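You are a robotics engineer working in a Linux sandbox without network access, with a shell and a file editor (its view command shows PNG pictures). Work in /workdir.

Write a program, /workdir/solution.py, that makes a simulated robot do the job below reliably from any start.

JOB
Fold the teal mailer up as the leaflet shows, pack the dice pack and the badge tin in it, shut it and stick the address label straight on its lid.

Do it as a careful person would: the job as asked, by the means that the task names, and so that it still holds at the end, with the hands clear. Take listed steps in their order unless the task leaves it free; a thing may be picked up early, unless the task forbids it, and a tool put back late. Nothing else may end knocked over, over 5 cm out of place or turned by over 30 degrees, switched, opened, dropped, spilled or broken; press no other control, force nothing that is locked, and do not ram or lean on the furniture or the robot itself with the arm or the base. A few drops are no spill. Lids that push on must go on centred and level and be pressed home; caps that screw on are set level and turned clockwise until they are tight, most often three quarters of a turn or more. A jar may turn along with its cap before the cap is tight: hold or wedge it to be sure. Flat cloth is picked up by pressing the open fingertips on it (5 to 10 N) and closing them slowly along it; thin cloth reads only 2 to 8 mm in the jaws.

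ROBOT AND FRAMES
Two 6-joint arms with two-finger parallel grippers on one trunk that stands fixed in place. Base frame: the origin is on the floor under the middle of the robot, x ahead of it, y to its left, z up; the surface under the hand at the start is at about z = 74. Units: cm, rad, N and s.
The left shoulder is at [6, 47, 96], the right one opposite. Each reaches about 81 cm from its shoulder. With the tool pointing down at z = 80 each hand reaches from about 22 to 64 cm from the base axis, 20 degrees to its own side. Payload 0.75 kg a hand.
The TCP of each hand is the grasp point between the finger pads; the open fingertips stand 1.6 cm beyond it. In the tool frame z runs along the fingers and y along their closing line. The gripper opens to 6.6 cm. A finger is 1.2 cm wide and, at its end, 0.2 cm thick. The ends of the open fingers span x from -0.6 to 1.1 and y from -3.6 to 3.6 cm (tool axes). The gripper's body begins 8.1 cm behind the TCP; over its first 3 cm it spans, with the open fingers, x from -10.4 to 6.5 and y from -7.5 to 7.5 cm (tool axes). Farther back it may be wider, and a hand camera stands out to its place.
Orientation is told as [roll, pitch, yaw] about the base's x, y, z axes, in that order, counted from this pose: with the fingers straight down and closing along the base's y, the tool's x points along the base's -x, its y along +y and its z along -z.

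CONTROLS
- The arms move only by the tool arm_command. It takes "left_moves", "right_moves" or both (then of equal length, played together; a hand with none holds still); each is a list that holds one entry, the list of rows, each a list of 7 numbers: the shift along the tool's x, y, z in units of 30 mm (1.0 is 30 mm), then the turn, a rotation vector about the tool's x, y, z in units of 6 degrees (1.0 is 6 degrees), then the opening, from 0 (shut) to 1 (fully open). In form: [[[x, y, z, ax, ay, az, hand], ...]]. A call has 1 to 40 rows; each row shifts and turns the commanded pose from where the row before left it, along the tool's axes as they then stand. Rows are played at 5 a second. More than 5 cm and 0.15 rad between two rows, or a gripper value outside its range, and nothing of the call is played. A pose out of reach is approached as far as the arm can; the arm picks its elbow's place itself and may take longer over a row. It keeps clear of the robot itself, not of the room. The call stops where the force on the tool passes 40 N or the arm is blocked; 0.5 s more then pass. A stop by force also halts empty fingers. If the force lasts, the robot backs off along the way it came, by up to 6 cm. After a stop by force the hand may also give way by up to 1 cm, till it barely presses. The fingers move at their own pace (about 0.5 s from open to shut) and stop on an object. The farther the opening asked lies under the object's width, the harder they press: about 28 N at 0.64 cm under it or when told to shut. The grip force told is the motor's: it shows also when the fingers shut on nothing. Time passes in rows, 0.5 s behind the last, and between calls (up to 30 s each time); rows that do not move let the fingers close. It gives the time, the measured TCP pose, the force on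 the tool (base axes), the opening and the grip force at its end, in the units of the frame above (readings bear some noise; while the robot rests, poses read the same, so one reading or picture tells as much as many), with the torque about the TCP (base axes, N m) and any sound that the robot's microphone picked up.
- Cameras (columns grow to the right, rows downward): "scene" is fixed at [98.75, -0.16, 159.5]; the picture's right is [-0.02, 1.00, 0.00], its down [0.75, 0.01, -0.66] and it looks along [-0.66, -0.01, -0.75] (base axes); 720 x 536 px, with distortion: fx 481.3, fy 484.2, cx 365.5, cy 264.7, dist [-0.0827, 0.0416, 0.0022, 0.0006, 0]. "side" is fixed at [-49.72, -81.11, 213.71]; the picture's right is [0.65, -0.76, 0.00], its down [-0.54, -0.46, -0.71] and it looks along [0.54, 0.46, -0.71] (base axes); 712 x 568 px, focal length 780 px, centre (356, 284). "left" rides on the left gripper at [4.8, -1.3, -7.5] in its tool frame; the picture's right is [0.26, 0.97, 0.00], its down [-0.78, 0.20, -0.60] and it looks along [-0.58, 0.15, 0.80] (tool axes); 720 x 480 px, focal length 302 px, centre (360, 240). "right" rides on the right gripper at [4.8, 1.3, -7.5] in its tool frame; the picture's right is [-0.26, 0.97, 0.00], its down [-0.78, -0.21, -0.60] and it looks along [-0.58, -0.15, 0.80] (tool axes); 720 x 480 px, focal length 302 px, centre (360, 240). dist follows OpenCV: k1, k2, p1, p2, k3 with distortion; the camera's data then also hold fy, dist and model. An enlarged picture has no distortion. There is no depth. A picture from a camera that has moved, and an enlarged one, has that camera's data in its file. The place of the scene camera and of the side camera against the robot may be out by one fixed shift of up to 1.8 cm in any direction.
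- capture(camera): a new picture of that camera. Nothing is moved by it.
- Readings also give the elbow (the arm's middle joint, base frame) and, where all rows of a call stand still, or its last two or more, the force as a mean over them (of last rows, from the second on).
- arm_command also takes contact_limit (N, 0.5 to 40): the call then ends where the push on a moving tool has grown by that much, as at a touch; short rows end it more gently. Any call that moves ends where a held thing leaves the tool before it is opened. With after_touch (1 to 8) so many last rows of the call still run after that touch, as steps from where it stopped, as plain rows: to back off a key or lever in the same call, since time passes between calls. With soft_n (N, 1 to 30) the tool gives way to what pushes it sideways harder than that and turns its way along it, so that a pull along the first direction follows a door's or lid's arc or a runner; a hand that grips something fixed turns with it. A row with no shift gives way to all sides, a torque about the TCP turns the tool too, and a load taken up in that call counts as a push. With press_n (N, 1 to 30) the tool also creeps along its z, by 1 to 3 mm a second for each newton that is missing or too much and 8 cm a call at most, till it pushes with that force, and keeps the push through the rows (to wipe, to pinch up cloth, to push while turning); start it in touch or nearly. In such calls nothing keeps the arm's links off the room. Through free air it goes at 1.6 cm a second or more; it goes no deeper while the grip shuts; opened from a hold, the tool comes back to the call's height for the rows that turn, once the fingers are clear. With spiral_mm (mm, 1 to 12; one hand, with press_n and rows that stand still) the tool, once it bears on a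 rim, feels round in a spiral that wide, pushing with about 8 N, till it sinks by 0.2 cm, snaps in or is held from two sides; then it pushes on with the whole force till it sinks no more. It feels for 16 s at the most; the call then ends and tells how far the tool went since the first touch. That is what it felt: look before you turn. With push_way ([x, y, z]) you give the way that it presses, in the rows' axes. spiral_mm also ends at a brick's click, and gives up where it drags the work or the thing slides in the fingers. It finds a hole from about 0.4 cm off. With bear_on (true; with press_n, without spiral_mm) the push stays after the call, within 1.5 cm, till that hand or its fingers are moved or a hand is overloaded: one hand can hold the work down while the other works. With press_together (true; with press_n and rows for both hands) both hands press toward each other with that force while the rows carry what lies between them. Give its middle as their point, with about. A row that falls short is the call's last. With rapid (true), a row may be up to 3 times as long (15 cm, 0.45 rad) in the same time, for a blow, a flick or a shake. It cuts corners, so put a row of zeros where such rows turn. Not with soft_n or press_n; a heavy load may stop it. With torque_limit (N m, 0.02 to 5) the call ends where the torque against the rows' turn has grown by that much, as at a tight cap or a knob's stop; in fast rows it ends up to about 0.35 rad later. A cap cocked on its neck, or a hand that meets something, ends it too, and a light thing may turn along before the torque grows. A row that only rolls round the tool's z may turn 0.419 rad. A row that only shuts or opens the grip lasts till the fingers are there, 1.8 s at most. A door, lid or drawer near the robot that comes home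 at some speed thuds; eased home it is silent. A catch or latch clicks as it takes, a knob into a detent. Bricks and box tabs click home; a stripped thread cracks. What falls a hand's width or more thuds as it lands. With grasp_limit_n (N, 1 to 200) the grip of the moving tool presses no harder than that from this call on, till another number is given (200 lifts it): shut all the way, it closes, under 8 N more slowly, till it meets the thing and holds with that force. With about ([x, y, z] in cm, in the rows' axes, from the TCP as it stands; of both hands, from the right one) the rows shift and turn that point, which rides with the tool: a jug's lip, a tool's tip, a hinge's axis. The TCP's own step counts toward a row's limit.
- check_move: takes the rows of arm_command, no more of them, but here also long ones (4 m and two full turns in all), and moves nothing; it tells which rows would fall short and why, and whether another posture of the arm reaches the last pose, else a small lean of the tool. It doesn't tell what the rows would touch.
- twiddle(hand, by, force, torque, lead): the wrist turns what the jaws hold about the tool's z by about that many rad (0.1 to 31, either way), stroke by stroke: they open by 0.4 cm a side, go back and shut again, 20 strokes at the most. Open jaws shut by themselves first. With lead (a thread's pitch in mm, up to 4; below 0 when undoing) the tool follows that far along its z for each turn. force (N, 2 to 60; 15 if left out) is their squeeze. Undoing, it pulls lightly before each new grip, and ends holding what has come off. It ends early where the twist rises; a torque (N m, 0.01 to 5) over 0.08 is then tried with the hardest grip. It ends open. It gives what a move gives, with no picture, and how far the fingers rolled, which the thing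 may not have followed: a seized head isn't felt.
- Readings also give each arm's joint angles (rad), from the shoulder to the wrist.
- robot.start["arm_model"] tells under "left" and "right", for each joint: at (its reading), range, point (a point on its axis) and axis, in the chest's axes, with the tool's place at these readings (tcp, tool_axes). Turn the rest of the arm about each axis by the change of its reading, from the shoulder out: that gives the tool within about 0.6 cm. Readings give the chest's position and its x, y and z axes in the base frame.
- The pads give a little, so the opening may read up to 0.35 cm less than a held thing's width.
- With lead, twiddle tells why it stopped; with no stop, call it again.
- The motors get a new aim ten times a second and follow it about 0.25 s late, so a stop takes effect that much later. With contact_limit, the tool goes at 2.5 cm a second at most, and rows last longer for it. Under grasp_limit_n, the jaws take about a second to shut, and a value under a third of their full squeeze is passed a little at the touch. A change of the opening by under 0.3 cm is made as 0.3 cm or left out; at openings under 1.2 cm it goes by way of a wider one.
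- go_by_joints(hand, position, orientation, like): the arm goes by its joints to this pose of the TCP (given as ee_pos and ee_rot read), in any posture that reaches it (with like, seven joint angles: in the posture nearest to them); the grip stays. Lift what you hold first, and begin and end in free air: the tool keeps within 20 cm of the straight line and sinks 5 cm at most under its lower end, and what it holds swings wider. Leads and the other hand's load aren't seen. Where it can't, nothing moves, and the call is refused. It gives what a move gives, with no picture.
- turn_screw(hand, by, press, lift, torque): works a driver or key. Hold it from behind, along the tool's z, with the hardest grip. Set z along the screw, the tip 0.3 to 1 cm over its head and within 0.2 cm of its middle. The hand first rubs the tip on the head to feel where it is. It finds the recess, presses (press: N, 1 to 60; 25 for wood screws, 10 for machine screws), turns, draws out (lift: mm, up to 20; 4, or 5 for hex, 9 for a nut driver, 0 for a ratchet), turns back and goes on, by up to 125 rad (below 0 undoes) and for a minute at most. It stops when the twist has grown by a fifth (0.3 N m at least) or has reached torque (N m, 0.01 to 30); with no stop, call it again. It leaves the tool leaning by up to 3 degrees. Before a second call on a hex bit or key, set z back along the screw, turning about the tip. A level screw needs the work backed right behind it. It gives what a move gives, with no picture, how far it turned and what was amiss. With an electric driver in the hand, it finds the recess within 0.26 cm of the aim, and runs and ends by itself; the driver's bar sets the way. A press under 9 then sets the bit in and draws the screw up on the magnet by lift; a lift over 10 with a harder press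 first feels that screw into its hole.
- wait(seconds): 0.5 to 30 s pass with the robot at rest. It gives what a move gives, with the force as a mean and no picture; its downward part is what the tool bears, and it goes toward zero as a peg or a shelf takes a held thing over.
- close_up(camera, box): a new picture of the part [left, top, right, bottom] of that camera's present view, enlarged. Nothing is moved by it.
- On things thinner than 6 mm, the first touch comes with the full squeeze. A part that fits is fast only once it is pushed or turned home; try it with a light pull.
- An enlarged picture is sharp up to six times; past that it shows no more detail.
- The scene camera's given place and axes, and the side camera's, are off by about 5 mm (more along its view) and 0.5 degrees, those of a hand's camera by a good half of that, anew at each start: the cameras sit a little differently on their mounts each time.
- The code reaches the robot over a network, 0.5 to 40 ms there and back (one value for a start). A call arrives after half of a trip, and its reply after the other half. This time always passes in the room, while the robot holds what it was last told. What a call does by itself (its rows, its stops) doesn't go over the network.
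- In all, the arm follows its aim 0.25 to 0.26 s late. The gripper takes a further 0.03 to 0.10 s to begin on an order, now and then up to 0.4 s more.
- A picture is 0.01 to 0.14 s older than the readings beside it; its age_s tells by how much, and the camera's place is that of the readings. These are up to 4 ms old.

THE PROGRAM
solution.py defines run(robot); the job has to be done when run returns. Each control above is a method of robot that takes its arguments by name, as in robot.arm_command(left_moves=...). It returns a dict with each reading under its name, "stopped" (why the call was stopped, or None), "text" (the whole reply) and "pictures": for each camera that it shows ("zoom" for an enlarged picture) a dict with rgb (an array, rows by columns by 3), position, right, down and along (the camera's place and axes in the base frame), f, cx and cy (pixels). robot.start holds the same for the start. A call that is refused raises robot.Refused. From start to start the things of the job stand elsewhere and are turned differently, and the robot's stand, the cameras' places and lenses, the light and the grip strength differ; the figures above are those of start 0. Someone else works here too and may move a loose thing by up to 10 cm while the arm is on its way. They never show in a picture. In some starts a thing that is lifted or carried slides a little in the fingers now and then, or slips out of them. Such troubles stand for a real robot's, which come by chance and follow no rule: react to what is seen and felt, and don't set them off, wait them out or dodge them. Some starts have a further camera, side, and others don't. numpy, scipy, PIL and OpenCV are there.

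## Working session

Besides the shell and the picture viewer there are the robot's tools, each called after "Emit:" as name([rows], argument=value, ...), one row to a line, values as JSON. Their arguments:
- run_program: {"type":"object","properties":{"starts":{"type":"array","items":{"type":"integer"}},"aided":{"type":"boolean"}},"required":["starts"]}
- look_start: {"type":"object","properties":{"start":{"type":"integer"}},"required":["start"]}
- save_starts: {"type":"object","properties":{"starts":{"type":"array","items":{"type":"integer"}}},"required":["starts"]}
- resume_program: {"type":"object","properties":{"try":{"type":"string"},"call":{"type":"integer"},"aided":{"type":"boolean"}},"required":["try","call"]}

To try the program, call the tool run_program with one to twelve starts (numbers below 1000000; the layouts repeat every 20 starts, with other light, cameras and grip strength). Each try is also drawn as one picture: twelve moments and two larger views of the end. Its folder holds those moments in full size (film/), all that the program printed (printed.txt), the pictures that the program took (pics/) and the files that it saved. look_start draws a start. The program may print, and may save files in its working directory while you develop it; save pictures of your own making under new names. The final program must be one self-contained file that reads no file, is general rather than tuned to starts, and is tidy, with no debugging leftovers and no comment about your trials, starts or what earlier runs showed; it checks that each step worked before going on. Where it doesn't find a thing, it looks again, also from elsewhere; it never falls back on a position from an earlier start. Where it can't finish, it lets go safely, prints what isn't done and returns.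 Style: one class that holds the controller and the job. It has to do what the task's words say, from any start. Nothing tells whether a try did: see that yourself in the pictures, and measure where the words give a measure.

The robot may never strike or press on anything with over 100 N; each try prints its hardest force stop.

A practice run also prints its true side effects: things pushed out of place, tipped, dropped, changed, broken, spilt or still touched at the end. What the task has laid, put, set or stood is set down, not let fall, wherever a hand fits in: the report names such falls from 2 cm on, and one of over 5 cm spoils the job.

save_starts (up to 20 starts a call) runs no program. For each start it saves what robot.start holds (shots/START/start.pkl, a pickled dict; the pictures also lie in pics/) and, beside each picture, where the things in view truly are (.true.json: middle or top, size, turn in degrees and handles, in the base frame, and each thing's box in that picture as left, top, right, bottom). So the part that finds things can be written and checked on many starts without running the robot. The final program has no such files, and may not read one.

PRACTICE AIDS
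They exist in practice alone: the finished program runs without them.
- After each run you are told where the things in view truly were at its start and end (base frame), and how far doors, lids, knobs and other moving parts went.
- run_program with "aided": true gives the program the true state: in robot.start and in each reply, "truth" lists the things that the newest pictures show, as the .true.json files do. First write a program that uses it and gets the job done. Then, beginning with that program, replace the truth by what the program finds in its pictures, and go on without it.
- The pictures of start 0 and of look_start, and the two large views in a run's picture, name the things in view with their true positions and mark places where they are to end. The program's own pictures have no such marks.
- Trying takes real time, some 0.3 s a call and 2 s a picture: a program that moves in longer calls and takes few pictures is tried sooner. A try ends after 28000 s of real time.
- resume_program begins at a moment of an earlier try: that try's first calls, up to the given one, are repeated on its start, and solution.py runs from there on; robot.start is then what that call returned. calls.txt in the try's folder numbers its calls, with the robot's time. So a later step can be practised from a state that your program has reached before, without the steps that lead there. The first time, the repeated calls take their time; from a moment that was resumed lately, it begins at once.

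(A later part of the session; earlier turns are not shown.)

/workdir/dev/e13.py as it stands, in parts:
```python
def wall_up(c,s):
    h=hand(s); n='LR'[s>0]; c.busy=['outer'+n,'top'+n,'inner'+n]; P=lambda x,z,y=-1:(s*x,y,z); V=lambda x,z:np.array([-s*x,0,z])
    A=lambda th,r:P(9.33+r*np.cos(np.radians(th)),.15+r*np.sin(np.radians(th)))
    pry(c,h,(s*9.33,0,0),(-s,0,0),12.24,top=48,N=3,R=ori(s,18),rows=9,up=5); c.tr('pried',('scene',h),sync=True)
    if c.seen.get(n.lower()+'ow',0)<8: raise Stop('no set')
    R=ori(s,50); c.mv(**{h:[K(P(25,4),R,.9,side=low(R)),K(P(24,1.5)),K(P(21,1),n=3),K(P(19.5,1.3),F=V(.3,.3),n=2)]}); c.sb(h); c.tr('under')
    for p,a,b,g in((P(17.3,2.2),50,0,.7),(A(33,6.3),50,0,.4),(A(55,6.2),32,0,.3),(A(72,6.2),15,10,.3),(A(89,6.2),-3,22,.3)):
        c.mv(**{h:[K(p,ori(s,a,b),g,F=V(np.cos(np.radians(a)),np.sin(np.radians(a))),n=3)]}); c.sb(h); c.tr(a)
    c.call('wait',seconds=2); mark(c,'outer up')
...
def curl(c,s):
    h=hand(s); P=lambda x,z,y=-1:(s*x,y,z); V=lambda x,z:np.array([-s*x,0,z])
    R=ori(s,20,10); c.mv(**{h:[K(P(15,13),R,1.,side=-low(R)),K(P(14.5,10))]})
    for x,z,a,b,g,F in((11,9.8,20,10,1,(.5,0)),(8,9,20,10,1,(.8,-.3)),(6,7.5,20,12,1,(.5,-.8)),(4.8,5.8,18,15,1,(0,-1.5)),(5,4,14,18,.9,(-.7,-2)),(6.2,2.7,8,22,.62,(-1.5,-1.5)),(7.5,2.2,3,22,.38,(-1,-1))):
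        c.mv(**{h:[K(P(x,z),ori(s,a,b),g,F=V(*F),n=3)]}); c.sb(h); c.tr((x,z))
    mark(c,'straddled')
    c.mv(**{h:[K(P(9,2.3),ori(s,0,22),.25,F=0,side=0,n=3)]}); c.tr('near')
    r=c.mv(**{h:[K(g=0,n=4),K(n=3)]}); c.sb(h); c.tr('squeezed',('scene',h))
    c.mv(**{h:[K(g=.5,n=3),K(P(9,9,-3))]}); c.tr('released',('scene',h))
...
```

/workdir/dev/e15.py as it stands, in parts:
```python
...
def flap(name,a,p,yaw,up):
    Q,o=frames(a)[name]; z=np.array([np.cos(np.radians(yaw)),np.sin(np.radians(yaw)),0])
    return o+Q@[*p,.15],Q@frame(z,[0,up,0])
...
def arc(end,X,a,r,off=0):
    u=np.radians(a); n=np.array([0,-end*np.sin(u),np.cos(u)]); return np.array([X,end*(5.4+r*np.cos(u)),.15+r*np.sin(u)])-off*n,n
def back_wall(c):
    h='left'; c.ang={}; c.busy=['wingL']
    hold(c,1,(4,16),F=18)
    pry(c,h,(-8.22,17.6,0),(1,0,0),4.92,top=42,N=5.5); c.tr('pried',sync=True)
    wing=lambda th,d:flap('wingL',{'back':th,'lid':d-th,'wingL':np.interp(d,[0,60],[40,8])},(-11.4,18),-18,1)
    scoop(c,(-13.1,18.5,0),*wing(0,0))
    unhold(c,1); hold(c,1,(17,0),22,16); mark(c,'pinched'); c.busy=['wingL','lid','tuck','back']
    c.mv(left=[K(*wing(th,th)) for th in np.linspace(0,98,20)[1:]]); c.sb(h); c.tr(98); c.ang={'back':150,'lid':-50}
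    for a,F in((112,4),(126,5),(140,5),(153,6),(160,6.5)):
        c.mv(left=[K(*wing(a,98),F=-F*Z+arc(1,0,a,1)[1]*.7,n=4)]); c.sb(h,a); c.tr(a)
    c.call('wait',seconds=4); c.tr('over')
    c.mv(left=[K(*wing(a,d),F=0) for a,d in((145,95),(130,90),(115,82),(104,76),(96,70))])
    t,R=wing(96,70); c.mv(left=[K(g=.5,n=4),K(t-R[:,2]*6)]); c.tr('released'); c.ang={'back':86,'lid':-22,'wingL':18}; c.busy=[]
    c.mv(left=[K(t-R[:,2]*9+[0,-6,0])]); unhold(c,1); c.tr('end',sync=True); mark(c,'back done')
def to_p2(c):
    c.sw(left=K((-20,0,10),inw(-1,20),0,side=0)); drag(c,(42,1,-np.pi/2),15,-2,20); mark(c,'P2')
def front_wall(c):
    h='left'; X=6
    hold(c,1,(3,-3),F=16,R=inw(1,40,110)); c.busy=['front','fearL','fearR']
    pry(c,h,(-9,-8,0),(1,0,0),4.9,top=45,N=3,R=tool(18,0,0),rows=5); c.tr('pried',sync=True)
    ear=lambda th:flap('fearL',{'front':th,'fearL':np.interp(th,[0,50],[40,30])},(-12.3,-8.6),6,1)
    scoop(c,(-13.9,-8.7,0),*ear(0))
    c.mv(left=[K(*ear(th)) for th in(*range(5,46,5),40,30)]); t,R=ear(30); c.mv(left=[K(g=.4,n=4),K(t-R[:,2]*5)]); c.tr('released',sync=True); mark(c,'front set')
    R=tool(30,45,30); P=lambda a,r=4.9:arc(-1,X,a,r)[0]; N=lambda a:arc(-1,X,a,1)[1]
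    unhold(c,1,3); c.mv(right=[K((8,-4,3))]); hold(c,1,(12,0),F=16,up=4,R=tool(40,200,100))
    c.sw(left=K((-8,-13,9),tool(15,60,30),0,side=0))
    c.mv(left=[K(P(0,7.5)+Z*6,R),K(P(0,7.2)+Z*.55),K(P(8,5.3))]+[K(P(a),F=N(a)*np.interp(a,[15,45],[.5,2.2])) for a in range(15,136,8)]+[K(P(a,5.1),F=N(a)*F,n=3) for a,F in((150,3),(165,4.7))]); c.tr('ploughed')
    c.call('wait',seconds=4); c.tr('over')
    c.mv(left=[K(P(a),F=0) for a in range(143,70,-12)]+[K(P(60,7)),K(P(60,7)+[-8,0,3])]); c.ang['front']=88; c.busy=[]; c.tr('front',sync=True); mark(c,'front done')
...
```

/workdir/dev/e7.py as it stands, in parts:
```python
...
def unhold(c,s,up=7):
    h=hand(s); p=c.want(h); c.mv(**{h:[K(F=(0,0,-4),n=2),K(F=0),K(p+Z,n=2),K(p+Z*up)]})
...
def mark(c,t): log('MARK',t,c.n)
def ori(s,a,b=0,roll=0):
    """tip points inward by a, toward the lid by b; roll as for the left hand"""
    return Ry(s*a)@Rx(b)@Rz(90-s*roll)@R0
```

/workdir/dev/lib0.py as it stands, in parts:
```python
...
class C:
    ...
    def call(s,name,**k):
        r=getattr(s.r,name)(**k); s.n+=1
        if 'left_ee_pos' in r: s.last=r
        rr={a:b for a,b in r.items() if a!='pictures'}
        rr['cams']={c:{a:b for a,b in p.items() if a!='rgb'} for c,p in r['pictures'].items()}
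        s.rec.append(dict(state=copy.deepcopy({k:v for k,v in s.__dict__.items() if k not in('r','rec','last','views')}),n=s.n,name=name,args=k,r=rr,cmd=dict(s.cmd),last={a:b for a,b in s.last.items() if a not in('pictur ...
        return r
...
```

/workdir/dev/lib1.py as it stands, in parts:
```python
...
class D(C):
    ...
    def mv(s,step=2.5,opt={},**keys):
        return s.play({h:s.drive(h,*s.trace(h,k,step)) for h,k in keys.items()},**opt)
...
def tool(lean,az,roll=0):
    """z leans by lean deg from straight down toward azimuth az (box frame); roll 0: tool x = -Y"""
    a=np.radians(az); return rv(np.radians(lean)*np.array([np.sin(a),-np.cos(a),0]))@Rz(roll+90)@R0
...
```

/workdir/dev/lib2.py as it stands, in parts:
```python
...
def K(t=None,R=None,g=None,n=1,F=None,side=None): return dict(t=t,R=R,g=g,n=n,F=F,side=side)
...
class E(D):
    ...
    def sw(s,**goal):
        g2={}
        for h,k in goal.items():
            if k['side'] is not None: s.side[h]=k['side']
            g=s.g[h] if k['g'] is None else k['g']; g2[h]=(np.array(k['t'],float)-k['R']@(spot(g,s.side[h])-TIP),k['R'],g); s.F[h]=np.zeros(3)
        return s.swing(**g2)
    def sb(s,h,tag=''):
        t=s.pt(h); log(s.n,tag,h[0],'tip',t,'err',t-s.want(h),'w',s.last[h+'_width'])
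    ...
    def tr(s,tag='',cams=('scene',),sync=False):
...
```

```bash
cd /workdir && cat dev/lib0.py dev/kin.py dev/lib1.py dev/b.py dev/dry.py dev/l dev/m
```

```text
import copy, base64, json, pickle, numpy as np, cv2
from scipy.spatial.transform import Rotation as Rot
R0=np.diag([-1.,1,-1])
def rv(v): return Rot.from_rotvec(v).as_matrix()
def lg(R): return Rot.from_matrix(R).as_rotvec()
def rpy(a): return Rot.from_euler('xyz',a).as_matrix()@R0
def Rz(d): return rv([0,0,np.radians(d)])
def Ry(d): return rv([0,np.radians(d),0])
def Rx(d): return rv([np.radians(d),0,0])
def unit(v): v=np.array(v,float); return v/np.linalg.norm(v)
def frame(z,x):
    z=unit(z); x=np.array(x,float); x=unit(x-z*(x@z)); return np.stack([x,np.cross(z,x),z],1)
H=('left','right')
LOG=open('log.txt','w')
def log(*a):
    LOG.write(' '.join(str(np.round(x,2).tolist()) if isinstance(x,(np.ndarray,float,list)) else str(x) for x in a)+'\n'); LOG.flush()
class C:
    def __init__(s,robot):
        s.r=robot; s.last=robot.start; s.n=0; s.rec=[]
        s.cmd={h:s.pose(h) for h in H}; s.g={h:min(1,s.last[h+'_width']/6.59) for h in H}
    def pose(s,h): return np.array(s.last[h+'_ee_pos']),rpy(s.last[h+'_ee_rot'])
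    def call(s,name,**k):
        r=getattr(s.r,name)(**k); s.n+=1
        if 'left_ee_pos' in r: s.last=r
        rr={a:b for a,b in r.items() if a!='pictures'}
        rr['cams']={c:{a:b for a,b in p.items() if a!='rgb'} for c,p in r['pictures'].items()}
        s.rec.append(dict(state=copy.deepcopy({k:v for k,v in s.__dict__.items() if k not in('r','rec','last','views')}),n=s.n,name=name,args=k,r=rr,cmd=dict(s.cmd),last={a:b for a,b in s.last.items() if a not in('pictures','truth')}))
        return r
    def save(s): pickle.dump(s.rec,open('rec.pkl','wb'))
    def rows(s,h,poses):
        p,R=s.cmd[h]; out=[]
        for q,Q,g in poses:
            out.append([*map(float,R.T@(q-p)/3),*map(float,np.degrees(lg(R.T@Q))/6),float(g)]); p,R=q,Q
        s.cmd[h]=(p,R); s.g[h]=g
        return out
    def line(s,h,p=None,R=None,g=None,n=None,step=3.,turn=.13):
        p0,R0_=s.cmd[h]; p=p0 if p is None else np.array(p,float); R=R0_ if R is None else R
        g=s.g[h] if g is None else g
        w=lg(R0_.T@R)
        n=n or int(max(1,np.ceil(np.linalg.norm(p-p0)/step),np.ceil(np.linalg.norm(w)/turn)))
        return [(p0+(p-p0)*k/n,R0_@rv(w*k/n),g) for k in range(1,n+1)]
    def play(s,paths,**k):
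        n=max(map(len,paths.values()))
        paths={h:v+[v[-1]]*(n-len(v)) for h,v in paths.items()}
        prev={h:s.cmd[h] for h in paths}; fine={h:[] for h in paths}
        for i in range(n):
            m=int(max(np.ceil(max(np.linalg.norm(v[i][0]-prev[h][0])/4.8,np.linalg.norm(lg(prev[h][1].T@v[i][1]))/.14,.5)) for h,v in paths.items()))
            for h,v in paths.items():
                p,R=prev[h]; q,Q,g=v[i]; w=lg(R.T@Q); fine[h]+=[(p+(q-p)*j/m,R@rv(w*j/m),g) for j in range(1,m+1)]; prev[h]=(q,Q)
        paths=fine; n=len(fine[h])
        for i in range(0,n,40):
            r=s.call('arm_command',**{h+'_moves':[s.rows(h,v[i:i+40])] for h,v in paths.items()},**k)
            if 'out of reach' in r['text'] and not r['stopped']: r['stopped']='reach: '+r['text'][:300]
            if r['stopped']: log('STOP',r['stopped']); break
        return r
    def go(s,h,p=None,R=None,g=None,n=None,step=3.,**k): return s.play({h:s.line(h,p,R,g,n,step)},**k)
    def st(s,h,tag=''):
        p,R=s.pose(h); q,Q=s.cmd[h]
        log(s.n,tag,h,'t',s.last['clock'],'p',p,'p-cmd',p-q,'rot',np.degrees(lg(R@Q.T)),'F',s.last[h+'_ft_force'],'w',s.last[h+'_width'])
L1,L2,L3,OFF=np.hypot(30,6),30.,20.,np.arctan2(6,30)
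SG={'left':-1,'right':1}
LO=np.array([-3.054,-1.815,.035,-3.054,-1.833,-3.054]); HI=np.array([3.054,1.222,3.107,3.054,2.199,3.054])
T0=np.array([[0,0,1.],[0,1,0],[-1,0,0]])
def rx(a): c,s=np.cos(a),np.sin(a); return np.array([[1,0,0],[0,c,-s],[0,s,c]])
def ry(a): c,s=np.cos(a),np.sin(a); return np.array([[c,0,s],[0,1,0],[-s,0,c]])
def rz(a): c,s=np.cos(a),np.sin(a); return np.array([[c,-s,0],[s,c,0],[0,0,1]])
def chain(h,q):
    s=SG[h]; S=np.array([6,-47.*s,96])
    A=rz(s*q[0]); B=A@ry(q[1]); E=S+B@[6,0,30]; Cc=B@ry(q[2]-np.pi/2); W=E+Cc@[30,0,0]
    D=Cc@rx(s*q[3]); F=D@ry(q[4]); G=F@rx(s*q[5]); P=W+G@[20,0,0]
    axes=np.array([[0,0,s],A[:,1],A[:,1],s*Cc[:,0],D[:,1],s*F[:,0]]); pts=np.array([S,S,E,W,W,W])
    return P,G@T0,axes,pts
def fk(h,q): return chain(h,q)[:2]
def jac(h,q):
    P,R,a,p=chain(h,q); return np.vstack([np.cross(a,P-p).T,a.T])
def ik(h,p,R,near=None):
    s=SG[h]; w=np.array(p)-L3*R[:,2]-[6,-47.*s,96]; r=np.hypot(w[0],w[1]); d=np.hypot(r,w[2])
    if d>L1+L2-1e-6: return None
    hd=np.arctan2(w[1],w[0]); bend=np.arccos((d*d-L1*L1-L2*L2)/(2*L1*L2))
    q2=np.arctan2(r,w[2])-np.arctan2(L2*np.sin(bend),L1+L2*np.cos(bend))-OFF; q3=bend+OFF
    M=(rz(hd)@ry(q2+q3-np.pi/2)).T@R@T0.T
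    b=np.arccos(np.clip(M[0,0],-1,1)); a=np.arctan2(M[1,0],-M[2,0]); c=np.arctan2(M[0,1],M[0,2])
    wr=lambda x:(x+np.pi)%(2*np.pi)-np.pi
    qs=[np.array([s*hd,q2,q3,s*a,b,s*c]),np.array([s*hd,q2,q3,s*wr(a+np.pi),-b,s*wr(c+np.pi)])]
    if near is None: return qs[0]
    return min(qs,key=lambda q:np.abs(q-near).sum())
def q6(r,h): return np.delete(np.array(r[h+'_joint angles']),2)
from scipy.ndimage import map_coordinates
from scipy.optimize import least_squares
TABLE=74.; TIP=np.array([.31,0,1.6])
def mount(h):
    s=SG[h]; M=np.array([[-.256*s,.9667,0],[-.775,-.205*s,-.597],[-.577,-.153*s,.802]]).T
    return np.array([4.81,1.28*s,-7.53]),Rot.from_matrix(M).as_matrix()
def grav(h,q):
    P,R,a,p=chain(h,q); pts=[((p[1]+p[2])/2,.8,2),((p[2]+p[3])/2,.9,3),(P-R[:,2]*11-R[:,0]*2.5,.9,6)]
    return np.array([sum(m*9.8*np.cross((c-p[i])/100,[0,0,-1])@a[i] for c,m,n in pts if i<n) for i in range(6)])
SEG=[((1.2,-11.28),(9,-11.28)),((9.3,-11.05),(11.3,-10.9)),((11.3,-10.97),(13.87,-9.52)),((13.9,-9.5),(13.9,-6.1)),((13.4,-5.74),(9.6,-5.74)),
((9.6,-5.51),(15.3,-5.51)),((15.5,-5.08),(21.6,-4.8)),((21.57,-4.8),(21.57,-4)),((21.57,-1.7),(21.57,1.7)),((21.57,4),(21.57,4.8)),((21.6,4.8),(15.5,5.08)),((15.3,5.51),(9.6,5.51)),
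((9.6,5.74),(13.4,5.74)),((13.9,6.1),(13.9,9.5)),((13.87,9.52),(11.3,10.97)),((11.3,10.9),(9.3,11.05)),((9.32,11.87),(10.32,12.47)),((10.56,12.65),(11.86,14.05)),((11.94,14.17),(13.16,16.03)),((13.14,16),(13.14,19.3)),((13.2,19.3),(8.4,21)),((7.67,21.9),(7.67,25)),((5.6,27),(0,27)),
((8.42,1.75),(8.42,3.95)),((8.91,3.95),(8.91,1.75)),((8.42,-3.95),(8.42,-1.75)),((8.91,-1.75),(8.91,-3.95))]
def outline():
    P=[];N=[]
    for a,b in SEG:
        a,b=np.array(a),np.array(b); L=np.linalg.norm(b-a); n=np.array([b[1]-a[1],a[0]-b[0]])/L; m=max(2,int(L/.5))
        for t in (np.arange(m)+.5)/m*.9+.05:
            for s in(1,-1): P.append([*((a+(b-a)*t)*[s,1]),.3]); N.append([*(n*[s,1]),0])
    return np.array(P),np.array(N)
def finger_edges():
    xa,xb,y,z,sa,ya,sb,yb,th=-.176,.803,3.338,1.588,.35,.094,.215,.39,.274; P=[];D=[]
    for s in(1,-1):
        m=np.array([1,s,1]); A=np.array([xa,y,z]);B=np.array([xb,y,z]);B2=B+[0,th,0]
        for a,b,ts in((A,B,np.linspace(.2,.8,8)),(A+3*np.array([-sa,ya,-1]),A,np.linspace(0,.9,10)),(B2,B2+2.5*np.array([sb,yb,-1]),np.linspace(.12,1,10))):
            for t in ts: P.append((a+(b-a)*t)*m); D.append(unit(b-a)*m*s)
    return np.array(P),np.array(D)
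def pr(X,c,R): d=(X-c)@R; return d[:,:2]/np.maximum(d[:,2:],.5)*302.1+[359.5,239.5]
def scan(I,u,n,rad,block=None):
    s=np.arange(-rad,rad+.01,.5); S=u[:,None]+n[:,None]*s[None,:,None]
    g=lambda I:map_coordinates(I,[S[...,1],S[...,0]],order=1,mode='nearest')
    v=g(I); d=v[:,:-4]-v[:,4:]; sm=s[2:-2]
    if block is not None: d=d*(g(block)[:,2:-2]<.1)
    k=(d*(1-.3*np.abs(sm)/rad)).argmax(1); w=np.clip(d,0,None)*(np.abs(sm[None]-sm[k][:,None])<=2)
    e=u+n*((w*sm).sum(1)/(w.sum(1)+1e-6))[:,None]
    return e,d.max(1)*((e>3)&(e<np.array(I.shape[::-1])-4)).all(1)
def normals(u,u2):
    t=u2-u; n=np.stack([-t[:,1],t[:,0]],1); return n/(np.linalg.norm(n,axis=1)[:,None]+1e-9)
class D(C):
    def __init__(s,robot):
        C.__init__(s,robot)
        s.cal={h:np.zeros(15) for h in H}; s.views=[]
        for h in H: s.cal[h][[0,3,4]]=np.radians([1,-3.5,1])
        s.q={h:q6(s.last,h) for h in H}; s.dir={h:np.zeros(6) for h in H}; s.bias={h:np.zeros(6) for h in H}
        s.box=np.zeros(3)
    def fing(s,t,R,g,side): return np.array(t,float)-R[:,1]*side*(g*3.3+.1)
    def keep(s): s.save()
    def joints(s,h):
        q=q6(s.last,h); r=ik(h,*s.pose(h),q)
        return r if r is not None and np.abs(r-q).max()<.004 else q
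    def true(s,h,q=None,cal=None):
        cal=s.cal[h] if cal is None else cal; p,R=fk(h,(s.joints(h) if q is None else q)+cal[:6]); return p+cal[6:9],R
    def lens(s,h,cal): c,M=mount(h); return c+cal[9:12],rv(cal[12:15])@M
    def eye(s,h,q,cal): p,R=s.true(h,q,cal); c,M=s.lens(h,cal); return p+R@c,R@M
    def B(s,box=None): box=s.box if box is None else box; return np.array([box[0],box[1],TABLE]),rz(box[2])
    def tip(s,h):
        p,R=s.true(h); o,B=s.B(); return B.T@(p+R@TIP-o),B.T@R
    def aim(s,h):
        p,R=s.true(h,s.q[h]); o,B=s.B(); return B.T@(p+R@TIP-o),B.T@R
    def look(s,h):
        im=s.call('capture',camera=h)['pictures'][h]['rgb'].astype(np.float32)
        t=(im[...,1]+im[...,2])/2-im[...,0]; br=im.max(2)
        dark=cv2.dilate(cv2.morphologyEx(((br<110)&(t<15)).astype(np.uint8),cv2.MORPH_OPEN,np.ones((9,9))),np.ones((7,7))).astype(np.float32)
        v=dict(h=h,q=s.joints(h),t=np.clip(t,10,60),br=br,dark=dark,w=s.last[h+'_width']); s.views.append(v); return v
    def edges(s,v,c,R,rad):
        P,N=outline(); o,B=s.B(); X=P@B.T+o; u=pr(X,c,R); n=normals(u,pr(X+np.cross([0,0,1],N@B.T)*.05,c,R))
        n*=np.sign(((pr(X+N@B.T*.05,c,R)-u)*n).sum(1))[:,None]
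        e,w=scan(v['t'],u,n,rad,v['dark']); ok=(w>15)&((X-c)@R[:,2]>3); return P[ok],e[ok],n[ok]
    def calibrate(s,views):
        o,B=s.B(); FP,FD=finger_edges(); obs=[]
        for v in views:
            c,R=s.eye(v['h'],v['q'],s.cal[v['h']])
            for rad in(45,45,30,20,12,8,5,3):
                P,e,n=s.edges(v,c,R,rad); X=P@B.T+o
                x=least_squares(lambda x:np.r_[((pr(X,c+x[:3],rv(x[3:])@R)-e)*n).sum(1),x[:3]*.3,x[3:]*3],np.zeros(6),loss='cauchy',f_scale=max(.5,rad/5)).x
                c,R=c+x[:3],rv(x[3:])@R
            obs.append(s.edges(v,c,R,3))
        sig=np.r_[np.radians([1.5,.7,.7,3,1.2,2]),.5,.5,.5,.25,.25,.25,.006,.006,.006]; mean=np.zeros(15); mean[[0,3,4]]=np.radians([1,-3.5,1])
        for rad in(16,8,3):
            fo=[]
            for v in views:
                c,M=s.lens(v['h'],s.cal[v['h']]); u=pr(FP,c,M); n=normals(u,pr(FP+FD*.01,c,M)); e,w=scan(v['br'],u,n,rad); fo.append((e,n*(w>20)[:,None]))
            def res(x):
                cal={'left':x[:15],'right':x[15:30]}; o,B=s.B(x[30:]); r=[]
                for v,(P,e,n),(fe,fn) in zip(views,obs,fo):
                    k=cal[v['h']]; r.append(((pr(P@B.T+o,*s.eye(v['h'],v['q'],k))-e)*n).sum(1)); r.append(((pr(FP,*s.lens(v['h'],k))-fe)*fn).sum(1))
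                r=np.concatenate(r); f=max(1,rad/3); r=np.sign(r)*f*np.sqrt(np.log1p((r/f)**2))
                return np.r_[r*.3,(x[:15]-mean)/sig,(x[15:30]-mean)/sig]
            sol=least_squares(res,np.r_[s.cal['left'],s.cal['right'],s.box],x_scale=np.r_[sig,sig,1,1,.02],max_nfev=25); x=sol.x
            s.cal={'left':x[:15],'right':x[15:30]}; s.box=x[30:]
        log('cal med px',float(np.median(abs(sol.fun))/.3),'n',[len(o[0]) for o in obs],'box',s.box[:2],np.degrees(s.box[2]))
        for h in H: k=s.cal[h]; log(h,np.degrees(k[:6]),k[6:12],np.degrees(k[12:]))
    def solve(s,h,t,R,near):
        o,B=s.B(); R=B@R; q=ik(h,o+B@t-R@TIP-s.cal[h][6:9],R)
        if q is None: raise ValueError(f'out of reach {h} {t}')
        q=q-s.cal[h][:6]
        if ((q<LO+.02)|(q>HI-.02)).any(): raise ValueError(f'joint limit {h} {t} {np.round(q,2)}')
        return q
    def drive(s,h,qs,gs):
        out=[]
        for q,g in zip(qs,gs):
            s.dir[h]=np.clip(s.dir[h]+(q-s.q[h])/.002,-1,1); s.q[h]=q; G=grav(h,q)
            sag=G*[0,.0028,.0016,.013,0,0]; dead=np.abs(G)*[0,.00145,.0017,0,0,0]+[.0023,.0025,.001,.0033,.0033,.002]
            out.append((*fk(h,q-sag+dead*s.dir[h]-s.bias[h]),g))
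        return out
    def trace(s,h,keys,step=2.5):
        t0,R0_=s.aim(h); g0=s.g[h]; q=s.q[h]; qs=[];gs=[]
        for key in keys:
            t=t0 if key[0] is None else np.array(key[0],float); R=R0_ if len(key)<2 or key[1] is None else key[1]; g=g0 if len(key)<3 or key[2] is None else key[2]
            w=lg(R0_.T@R); n=int(max(1,np.ceil(np.linalg.norm(t-t0)/step),np.ceil(np.linalg.norm(w)/.1),key[3] if len(key)>3 else 1))
            for k in range(1,n+1): q=s.solve(h,t0+(t-t0)*k/n,R0_@rv(w*k/n),q); qs.append(q); gs.append(g0+(g-g0)*k/n)
            t0,R0_,g0=t,R,g
        return qs,gs
    def mv(s,step=2.5,opt={},**keys):
        return s.play({h:s.drive(h,*s.trace(h,k,step)) for h,k in keys.items()},**opt)
    def swing(s,**goal):
        P={}
        for h,(t,R,g) in goal.items():
            q0=s.q[h]; q=s.solve(h,np.array(t,float),R,q0); n=int(max(1,np.ceil(np.abs(q-q0).max()/.05)))
            P[h]=s.drive(h,[q0+(q-q0)*k/n for k in range(1,n+1)],[g]*n)
        return s.play(P)
    def settle(s,*hs,n=2):
        for i in range(n):
            e={h:s.joints(h)-s.q[h] for h in hs}
            if all(np.linalg.norm(s.tip(h)[0]-s.aim(h)[0])<.08 for h in hs): return
            for h in hs: s.bias[h]=s.bias[h]+np.clip(e[h],-.02,.02)
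            s.play({h:s.drive(h,[s.q[h]]*2,[s.g[h]]*2) for h in hs})
    def jump(s,h,p,R):
        s.call('go_by_joints',hand=h,position=list(map(float,p)),orientation=list(map(float,Rot.from_matrix(R@R0).as_euler('xyz'))))
        s.cmd[h]=(np.array(p,float),R); s.q[h]=s.joints(h)
    def force(s,h):
        q=s.joints(h); qc=ik(h,*s.cmd[h],q)
        if qc is None: return np.zeros(3)
        G=grav(h,q); e=q-qc-G*[0,.0028,.0016,.013,0,0]; dead=np.abs(G)*[0,.00145,.0017,0,0,0]+[.0023,.0025,.001,.0033,.0033,.002]
        kp=np.array([43,265,227,10,37,10.]); w=1/(kp*(dead+.002)); J=jac(h,q)[:3]/100
        return s.B()[1].T@np.linalg.lstsq(J.T*w[:,None],kp*(e+dead*s.dir[h])*w,rcond=None)[0]
    def sb(s,h,tag=''):
        t,R=s.tip(h); a,A=s.aim(h); log(s.n,tag,h[0],'tip',t,'err',t-a,'F',np.round(s.force(h),1),'w',s.last[h+'_width'])
    def tr(s,tag='',cams=('scene',)):
        T={}
        for cam in cams:
            for t in s.call('capture',camera=cam).get('truth',[]): T[t['name']]=t
        m=T.get('teal mailer',{})
        log(s.n,'TRUTH',tag,'t',s.last['clock'],m.get('centre'),m.get('yaw'),m.get('tilt'),{k[12:]:t['now'] for k,t in T.items() if abs(t.get('now',0))>.5})
        return T
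def tool(lean,az,roll=0):
    """z leans by lean deg from straight down toward azimuth az (box frame); roll 0: tool x = -Y"""
    a=np.radians(az); return rv(np.radians(lean)*np.array([np.sin(a),-np.cos(a),0]))@Rz(roll+90)@R0
def begin(robot):
    if STATE:
        c=D(robot); c.__dict__.update(pickle.loads(base64.b64decode(STATE))); return c
    c=D(robot); T={t['name']:t for t in robot.start['truth']}; m=T['teal mailer']; c.box=np.array([*m['centre'][:2],np.radians(m['yaw'])])
    for h in H: c.jump(h,[33,-24.*SG[h],98],R0)
    V=[]
    for t,lean,az,roll in [((13,4,17),15,150,0),((12,-2,9),10,180,60),((13,8,10),10,120,-60),((15,4,13),35,100,10),((12,8,13),30,230,90)]:
        c.swing(**{h:((t[0]*SG[h],*t[1:]),tool(lean,az if h=='right' else 180-az,roll*SG[h]),1.) for h in H})
        for h in H: c.sb(h); V.append(c.look(h))
    c.calibrate(V); c.call('wait',seconds=.5); log('CALIBRATED',c.n)
    return c
import sys,pickle,base64,glob
e=sys.argv[1]; st=''
if len(sys.argv)>2:
    rec=pickle.load(open(glob.glob(f'/workdir/runs/{sys.argv[2]}*')[0]+'/rec.pkl','rb')); r=[x for x in rec if x['n']==int(sys.argv[3])][0]
    st=base64.b64encode(pickle.dumps(r['state'])).decode()
open('/workdir/solution.py','w').write(''.join(open(f'/workdir/dev/{f}.py').read() for f in('lib0','kin','lib1',*e.split(',')))+f'\nSTATE={st!r}\nSTAGES={sys.argv[4].split(",") if len(sys.argv)>4 else []}\n')
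# dry run of solution.py (built with a STATE): checks joint limits and clearance against c.ang
import os,sys,traceback
src=open('/workdir/solution.py').read(); os.chdir('/tmp'); exec(src); exec(open('/workdir/dev/geom.py').read())
LIM=float(sys.argv[1]) if len(sys.argv)>1 else .6
SEEN=set()
class Fake:
    start={h+k:v for h in H for k,v in(('_ee_pos',[30,0,100]),('_ee_rot',[0,0,0]),('_width',6.),('_joint angles',[0]*7))}
def _call(s,name,**k): s.n+=1; return dict(stopped=None,text='',pictures={},truth=[])
_drive=E.drive
def drive(s,h,qs,gs,*a):
    s.dry[h]=list(zip(qs,gs)); return _drive(s,h,qs,gs,*a)
def play(s,paths,**k):
    n=max(len(v) for v in s.dry.values()); best={}; o,B=s.B(); s.n+=(n+39)//40
    line=[f.lineno for f in traceback.extract_stack() if f.name not in('play','mv','sw','swing','hold','unhold','pry')][-1]
    for i in list(range(0,n,2))+[n-1]:
        hands={}
        for h in H:
            q,g=s.dry[h][min(i,len(s.dry[h])-1)] if h in s.dry else (s.q[h],s.g[h]); p,R=s.true(h,q); hands[h]=(B.T@(p+R@TIP-o),B.T@R,g)
        for k_,v in clear(hands,getattr(s,'ang',{}),s.box,LIM).items():
            if k_[2] in getattr(s,'busy',()) or (k_[1].startswith('fing') and v>.15): continue
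            k_=f'{k_[0]}.{k_[1][:4]}/{k_[2]}'
            if k_ not in best or v<best[k_][0]: best[k_]=(v,i)
    lim=[f'{h[0]}q{j}={q[j]:.2f}' for h in s.dry for j in range(6) for q in [max((q for q,g in s.dry[h]),key=lambda q:max(LO[j]-q[j],q[j]-HI[j]))] if min(q[j]-LO[j],HI[j]-q[j])<.2]
    lim+=[f'{h[0]}sing={m:.2f}' for h in s.dry for m in[min(abs(q[4]) for q,g in s.dry[h])] if m<.3]+[f'{h[0]}elbow={m:.2f}' for h in s.dry for m in[min(q[2] for q,g in s.dry[h])] if m<.6]
    lim+=[f'{h[0]}jump={m:.2f}' for h in s.dry if len(s.dry[h])>1 for m in[np.abs(np.diff([q for q,g in s.dry[h]],axis=0)).max()] if m>.35]
    best={k:v for k,v in best.items() if (k,v[0]) not in SEEN}; SEEN.update((k,v[0]) for k,v in best.items())
    if best or lim: print(s.n,src.split('\n')[line-1].strip()[:36],'|',n,' '.join(f'{k}={v}@{i}' for k,(v,i) in best.items()),*lim)
    for h,v in s.dry.items(): s.g[h]=v[-1][1]
    s.dry={}; return dict(stopped=None,text='')
E.seen=type('A',(),dict(get=lambda *a:50))(); E.dry={}; C.call=_call; E.drive=drive; E.play=play; E.tr=lambda s,*a,**k:{}; E.sb=lambda s,*a,**k:None; E.pt=E.want; E.keep=lambda s:None; DRY=True
D.joints=lambda s,h:s.q[h]
_start=start
def start(r): c=_start(r); c.__dict__.pop('seen',0); return c
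log=lambda *a:print(*a) if a[0]=='EXC' else None
run(Fake())
#!/bin/bash
d=$(ls -d /workdir/runs/* | tail -1); echo $d; sed 's/,//g; s/-0\.0\b/0/g' $d/log.txt | cut -c1-260; grep -A30 Traceback $d/printed.txt | tail -8
#!/usr/bin/env python3
import sys,glob,cv2,numpy as np,os
# usage: m run cols scale [crop=x0,y0,x1,y1] names...
d=sorted(glob.glob('/workdir/runs/*'))[-1] if sys.argv[1]=='.' else glob.glob(f'/workdir/runs/{sys.argv[1]}*')[0]
cols=int(sys.argv[2]); w=int(sys.argv[3]); args=sys.argv[4:]; crop=None
if args[0].startswith('crop='): crop=list(map(int,args.pop(0)[5:].split(',')))
a=[]
for n in args:
    for f in sorted(glob.glob(f'{d}/{n}*.png' if '/' in n else f'{d}/pics/{n}*.png')):
        im=cv2.imread(f)
        if crop: im=im[crop[1]:crop[3],crop[0]:crop[2]]
        hh=a[0].shape[0] if a else int(w*im.shape[0]/im.shape[1])
        im=cv2.resize(im,(w,hh),interpolation=cv2.INTER_AREA if w<im.shape[1] else cv2.INTER_CUBIC); cv2.putText(im,os.path.basename(f)[:-4],(3,14),0,.5,(0,0,255),1); a.append(im)
while len(a)%cols: a.append(a[0]*0)
cv2.imwrite('/workdir/v/a.png',np.vstack([np.hstack(a[i:i+cols]) for i in range(0,len(a),cols)]))
```

Emit:
resume_program(try="019_start14", call=29, aided=true)

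```text
start 14: the program ran to its end; ended at 101 s after 20 calls; force stops 1, the hardest at 40 N; side effects: mailer left dust is still touched; mailer right inner is still touched; picture: runs/038_start14/film.png
truly, at the start (base frame, cm): teal mailer middle [32.6, 1.7, 74.1], turned -103.0 degrees; dice pack middle [39.8, 39.2, 74.9], turned -36.0 degrees; teal mailer inside top [33.0, 1.7, 74.3], turned -103.0 degrees; badge tin middle [49.3, 39.2, 74.8], turned -11.0 degrees; address label middle [34.6, -36.4, 81.5], turned -88.0 degrees; teal mailer right back ear middle [38.1, -11.1, 74.1], turned to 0.0 degrees (shut 90.0, open 0.0); teal mailer right outer wall middle [29.9, -10.3, 74.1], turned to -0.0 degrees (shut 90.0, open 0.0); teal mailer right wall top middle [29.2, -13.5, 74.1], turned to 0.0 degrees (shut 90.0, open 0.0); teal mailer right inner wall middle [28.5, -16.6, 74.1], turned to 0.0 degrees (shut 90.0, open 0.0); teal mailer back wall middle [40.7, -0.1, 74.1], turned to -0.0 degrees (shut 90.0, open 0.0); teal mailer right front ear middle [22.1, -7.6, 74.1], turned to -0.0 degrees (shut 90.0, open 0.0); teal mailer right lid wing middle [46.5, -12.0, 74.1], turned to 0.0 degrees (shut 90.0, open 0.0); teal mailer left inner wall middle [36.6, 20.1, 74.1], turned to 0.0 degrees (shut 90.0, open 0.0); teal mailer left wall top middle [35.9, 17.0, 74.1], turned to 0.0 degrees (shut 90.0, open 0.0); teal mailer lid middle [48.7, -1.8, 74.1], turned to -0.0 degrees (shut 90.0, open 0.0); teal mailer front wall middle [24.4, 3.5, 74.1], turned to 0.0 degrees (shut 90.0, open 0.0)
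truly, at the end (base frame, cm): teal mailer middle [32.2, 0.2, 74.2], turned -90.0 degrees; dice pack middle [39.8, 39.2, 74.9], turned -36.0 degrees; teal mailer inside top [32.6, 0.2, 74.4], turned -90.0 degrees; badge tin middle [49.3, 39.2, 74.8], turned -11.0 degrees; address label middle [34.6, -36.4, 81.5], turned -88.0 degrees; teal mailer right inner wall middle [32.1, -18.6, 74.1], turned to 0.9 degrees (shut 90.0, open 0.0); teal mailer right wall top middle [32.2, -15.4, 74.2], turned to 0.4 degrees (shut 90.0, open 0.0); teal mailer left lid wing middle [34.1, 10.6, 84.7], turned to 8.7 degrees (shut 90.0, open 0.0); teal mailer right outer wall middle [32.2, -12.1, 74.2], turned to -1.7 degrees (shut 90.0, open 0.0); teal mailer right back ear middle [36.7, -11.2, 77.0], turned to 0.2 degrees (shut 90.0, open 0.0); teal mailer left back ear middle [36.8, 11.6, 76.8], turned to 0.1 degrees (shut 90.0, open 0.0); teal mailer right front ear middle [24.0, -11.1, 74.3], turned to 1.1 degrees (shut 90.0, open 0.0); teal mailer right lid wing middle [34.3, -10.1, 85.0], turned to 0.3 degrees (shut 90.0, open 0.0); teal mailer left outer wall middle [32.3, 12.5, 74.2], turned to 0.5 degrees (shut 90.0, open 0.0); teal mailer left wall top middle [32.3, 15.8, 74.2], turned to -0.1 degrees (shut 90.0, open 0.0); teal mailer left inner wall middle [32.4, 19.0, 74.2], turned to 0.1 degrees (shut 90.0, open 0.0)
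truly, parts that move: teal mailer right back ear turns from 90 (shut) to 0 (open) degrees: 0 at the start, 0 to 0.2 on the way, 0.2 at the end; teal mailer right outer wall turns from 90 (shut) to 0 (open) degrees: -0 at the start, -1.7 to 0.6 on the way, -1.7 at the end; teal mailer right wall top turns from 90 (shut) to 0 (open) degrees: 0 at the start, -0.7 to 0.4 on the way, 0.4 at the end; teal mailer right inner wall turns from 90 (shut) to 0 (open) degrees: 0 at the start, 0 to 0.9 on the way, 0.9 at the end; teal mailer back wall turns from 90 (shut) to 0 (open) degrees: -0 at the start, -0.1 to -0 on the way, -0 at the end; teal mailer right front ear turns from 90 (shut) to 0 (open) degrees: -0 at the start, -0 to 1.1 on the way, 1.1 at the end; teal mailer right lid wing turns from 90 (shut) to 0 (open) degrees: 0 at the start, 0 to 0.3 on the way, 0.3 at the end; teal mailer left inner wall turns from 90 (shut) to 0 (open) degrees: 0 at the start, 0 to 0.1 on the way, 0.1 at the end
```

```bash
cd /workdir && dev/l; ls runs/038*/pics; cat runs/038*/calls.txt | tail -22 | cut -c1-200
```

```text
/workdir/runs/038_start14
30 T start [32.7 0.3 74.2] -92.0 0 
34 T pried [32.7 0.2 74.2] -92.0 0 llw=17.9
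37 pinch l tip [-10.68 18.2 2.45] err [-0.09 0.2 0.18] w 0.17
38 T pinch [32.7 0.2 74.2] -92.0 0 llw=39.4
MARK pinched 40
41  l tip [-11.62 3.84 12.97] err [-0.25 0.63 0.41] w 0.17
42 T 98 [32.2 0.2 74.2] -90.0 1 l=11.8 llw=8.7 rfe=1.1 riw=0.8
43 112 l tip [-11.74 2.37 12.61] err [-0.37 0.55 0.41] w 0.17
44 T 112 [32.2 0.2 74.1] -90.0 0 l=5.6
45 126 l tip [-11.75 1.26 12.34] err [-0.38 0.69 0.85] w 0.21
46 T 126 [32.2 0.2 74.2] -90.0 0 row=-1.2
47 140 l tip [-11.65 0.45 12.1] err [-0.28 0.94 1.58] w 0.24
48 T 140 [32.2 0.2 74.1] -90.0 0 llw=9.4 row=0
STOP stopped in row 3 (left hand): the force on the tool passed its limit at 40 N (the readings are from after the stop); the commanded pose is now the measured one
EXC Stop('stopped in row 3 (left hand): the force on the tool passed its limit at 40 N (the readings are from after the stop); the commanded pose is now the measured one')
041_scene.json
041_scene.png
042_scene.json
042_scene.png
047_scene.json
047_scene.png
053_scene.json
053_scene.png
059_scene.json
059_scene.png
061_scene.json
061_scene.png
063_scene.json
063_scene.png
065_scene.json
065_scene.png
28 54.8 s arm_command
29 54.6 s capture
30 54.7 s capture
31 59.1 s arm_command
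32 63.0 s arm_command
33 65.6 s arm_command
34 65.6 s capture
35 74.2 s arm_command
36 77.4 s arm_command
37 82.4 s arm_command
38 82.4 s capture
39 84.8 s arm_command
40 88.9 s arm_command
41 95.5 s arm_command
42 95.6 s capture
43 96.9 s arm_command
44 97.0 s capture
45 98.3 s arm_command
46 98.4 s capture
47 99.8 s arm_command
48 99.8 s capture
49 101.0 s arm_command
```

View /workdir/runs/038_start14/film.png

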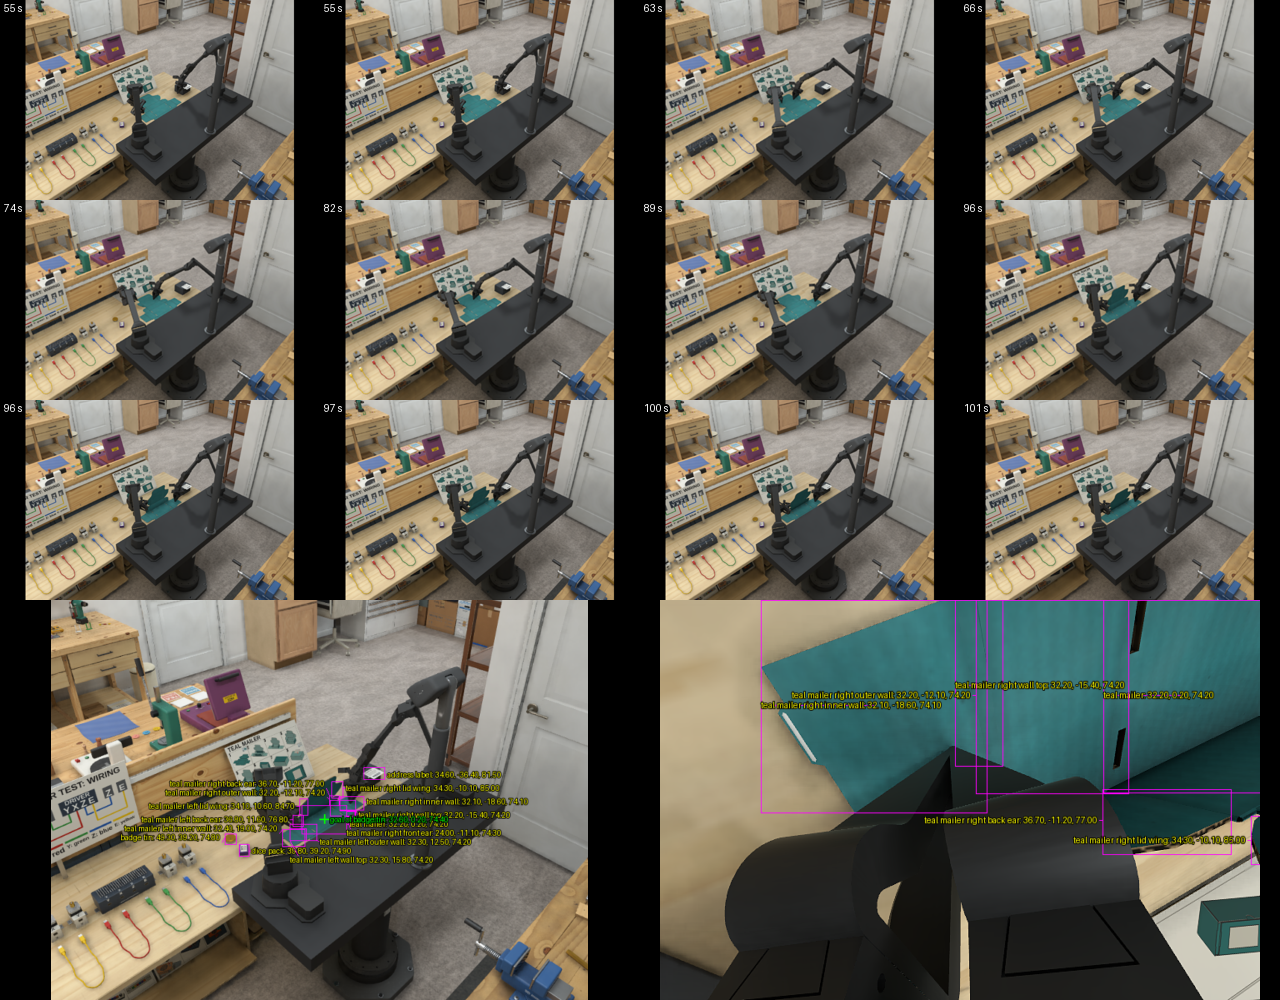

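```bash
cd /workdir && python3 - <<'E'
import re
s=open('dev/e15.py').read()
a=s.index("    c.mv(left=[K(*wing(th,th)) for th in np.linspace(0,98,20)")
b=s.index("def to_p2")
s=s[:a]+'''    back_pull(c)
def back_pull(c):
    h='left'; c.busy=['wingL','lid','tuck','back']; c.ang={}
    wing=lambda th,w:flap('wingL',{'back':th,'wingL':w},(-11.4,18),-18,1)
    c.mv(left=[K(*wing(th,np.interp(th,[0,60],[40,8]))) for th in np.linspace(0,125,24)[1:]]); c.sb(h); c.tr(125)
    c.mv(left=[K(*wing(th,w)) for th,w in((115,0),(105,-12),(95,-22),(85,-22),(76,-5))])
    t,R=wing(76,-5); c.mv(left=[K(g=.5,n=4),K(t-R[:,2]*6)]); c.tr('released'); c.ang={'back':68}; c.busy=[]; mark(c,'back set')
def back_press(c):
    h='left'; X=-4; P=lambda a,r=4.8:arc(1,X,a,r)[0]; N=lambda a:arc(1,X,a,1)[1]; R=ori(-1,28,-8)
    c.sw(left=K((-19,15,16),ori(-1,40,-8),0,side=0)); c.mv(left=[K((X-3,16,17),R)]); c.busy=['wingL','lid','tuck','back']
    c.mv(left=[K((X,4,14)),K(P(115,9)),K(P(128,6),F=N(128)*1.5)]+[K(P(a),F=N(a)*F,n=3) for a,F in((138,2.5),(150,3.5),(163,5))]); c.sb(h); c.tr('pressed',('scene','right'))
    c.call('wait',seconds=4); c.tr('over',('scene','right'))
    c.mv(left=[K(P(140),F=0),K(P(125,7)),K((X,5,14)),K((X-3,14,17)),K((-19,14,16),ori(-1,40,-8))]); c.ang['back']=87; c.busy=[]
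    unhold(c,1); c.tr('end',('scene','right'),sync=True); mark(c,'back done')
'''+s[b:]
open('dev/e15.py','w').write(s)
E
python3 dev/b.py lib2,model,e7,e13,e15 038 40 back_pull,back_press,to_p2,front_wall,left_ears,left_wall && python3 dev/dry.py
```

```text
41 c.mv(left=[K(*wing(th,np.interp(th,[ | 34 r.rail/feeder=0.0@0 lq1=1.04
52 c.mv(**{hand(s):[K(d*u+rz(a*u)@P[s], | 12 l.rail/wingL=-0.1@8 r.rail/wingR=-0.1@6 r.fing/bearR=0.0@8
59 c.mv(left=[K(*ear(th)) for th in(*ra | 12  lq5=2.93
65 c.mv(left=[K(P(0,7.5)+Z*6,R),K(P(0,7 | 32 l.big/lid=-0.1@31
75 c.mv(**{h:[K(at(-20,1.5,7)[0]+Z*2,R, | 21 l.big/wingL=0.3@18
91 c.mv(**{h:[K(p,ori(s,a,b),g,F=V(np.c | 4 l.big/tuck=0.3@2
97 c.mv(**{h:[K(A(th,6.15),ori(s,a,22), | 4 l.rail/front=0.1@3
105 c.mv(**{h:[K(P(x,z),ori(s,a,b),g,F=V | 3 l.big/lid=0.4@2 l.big/wingL=0.2@2
106 c.mv(**{h:[K(P(x,z),ori(s,a,b),g,F=V | 3 l.big/lid=0.3@0
109 r=c.mv(**{h:[K(g=0,n=4),K(n=3)]}); c | 7 l.fing/fearL=-0.1@4
```

```bash
cd /workdir && python3 - <<'E'
s=open('dev/e15.py').read()
s=s.replace("R=tool(30,45,30); P=lambda a,r=4.9","R=tool(34,58,30); P=lambda a,r=4.9")
open('dev/e15.py','w').write(s)
s=open('dev/e13.py').read()
s=s.replace("(A(72,6.2),15,10,.3),(A(89,6.2),-3,22,.3)","(A(72,6.2),15,15,.3),(A(89,6.2),-3,25,.3)")
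s=s.replace("((11,9.8,20,10,1,(.5,0)),(8,9,20,10,1,(.8,-.3)),(6,7.5,20,12,1,(.5,-.8)),(4.8,5.8,18,15,1,(0,-1.5)),(5,4,14,18,.9,(-.7,-2)),(6.2,2.7,8,22,.62,(-1.5,-1.5)),(7.5,2.2,3,22,.38,(-1,-1)))","((11,9.8,20,16,1,(.5,0)),(8,9,18,20,1,(.8,-.3)),(6,7.5,16,23,1,(.5,-.8)),(4.8,5.8,14,25,1,(0,-1.5)),(5,4,12,26,.9,(-.7,-2)),(6.2,2.7,8,26,.62,(-1.5,-1.5)),(7.5,2.2,3,26,.38,(-1,-1)))").replace("ori(s,0,22),.25","ori(s,0,26),.25").replace("R=ori(s,20,10); c.mv","R=ori(s,20,16); c.mv")
open('dev/e13.py','w').write(s)
E
python3 dev/b.py lib2,model,e7,e13,e15 038 40 back_pull,back_press,to_p2,front_wall,left_ears,left_wall && python3 dev/dry.py
```

```text
41 c.mv(left=[K(*wing(th,np.interp(th,[ | 34 r.rail/feeder=0.0@0 lq1=1.04
52 c.mv(**{hand(s):[K(d*u+rz(a*u)@P[s], | 12 l.rail/wingL=-0.1@8 r.rail/wingR=-0.1@6 r.fing/bearR=0.0@8
59 c.mv(left=[K(*ear(th)) for th in(*ra | 12  lq5=2.93
75 c.mv(**{h:[K(at(-20,1.5,7)[0]+Z*2,R, | 21 l.big/wingL=0.3@18
97 c.mv(**{h:[K(A(th,6.15),ori(s,a,22), | 4 l.rail/front=0.1@3
109 r=c.mv(**{h:[K(g=0,n=4),K(n=3)]}); c | 7 l.fing/fearL=-0.1@4
```

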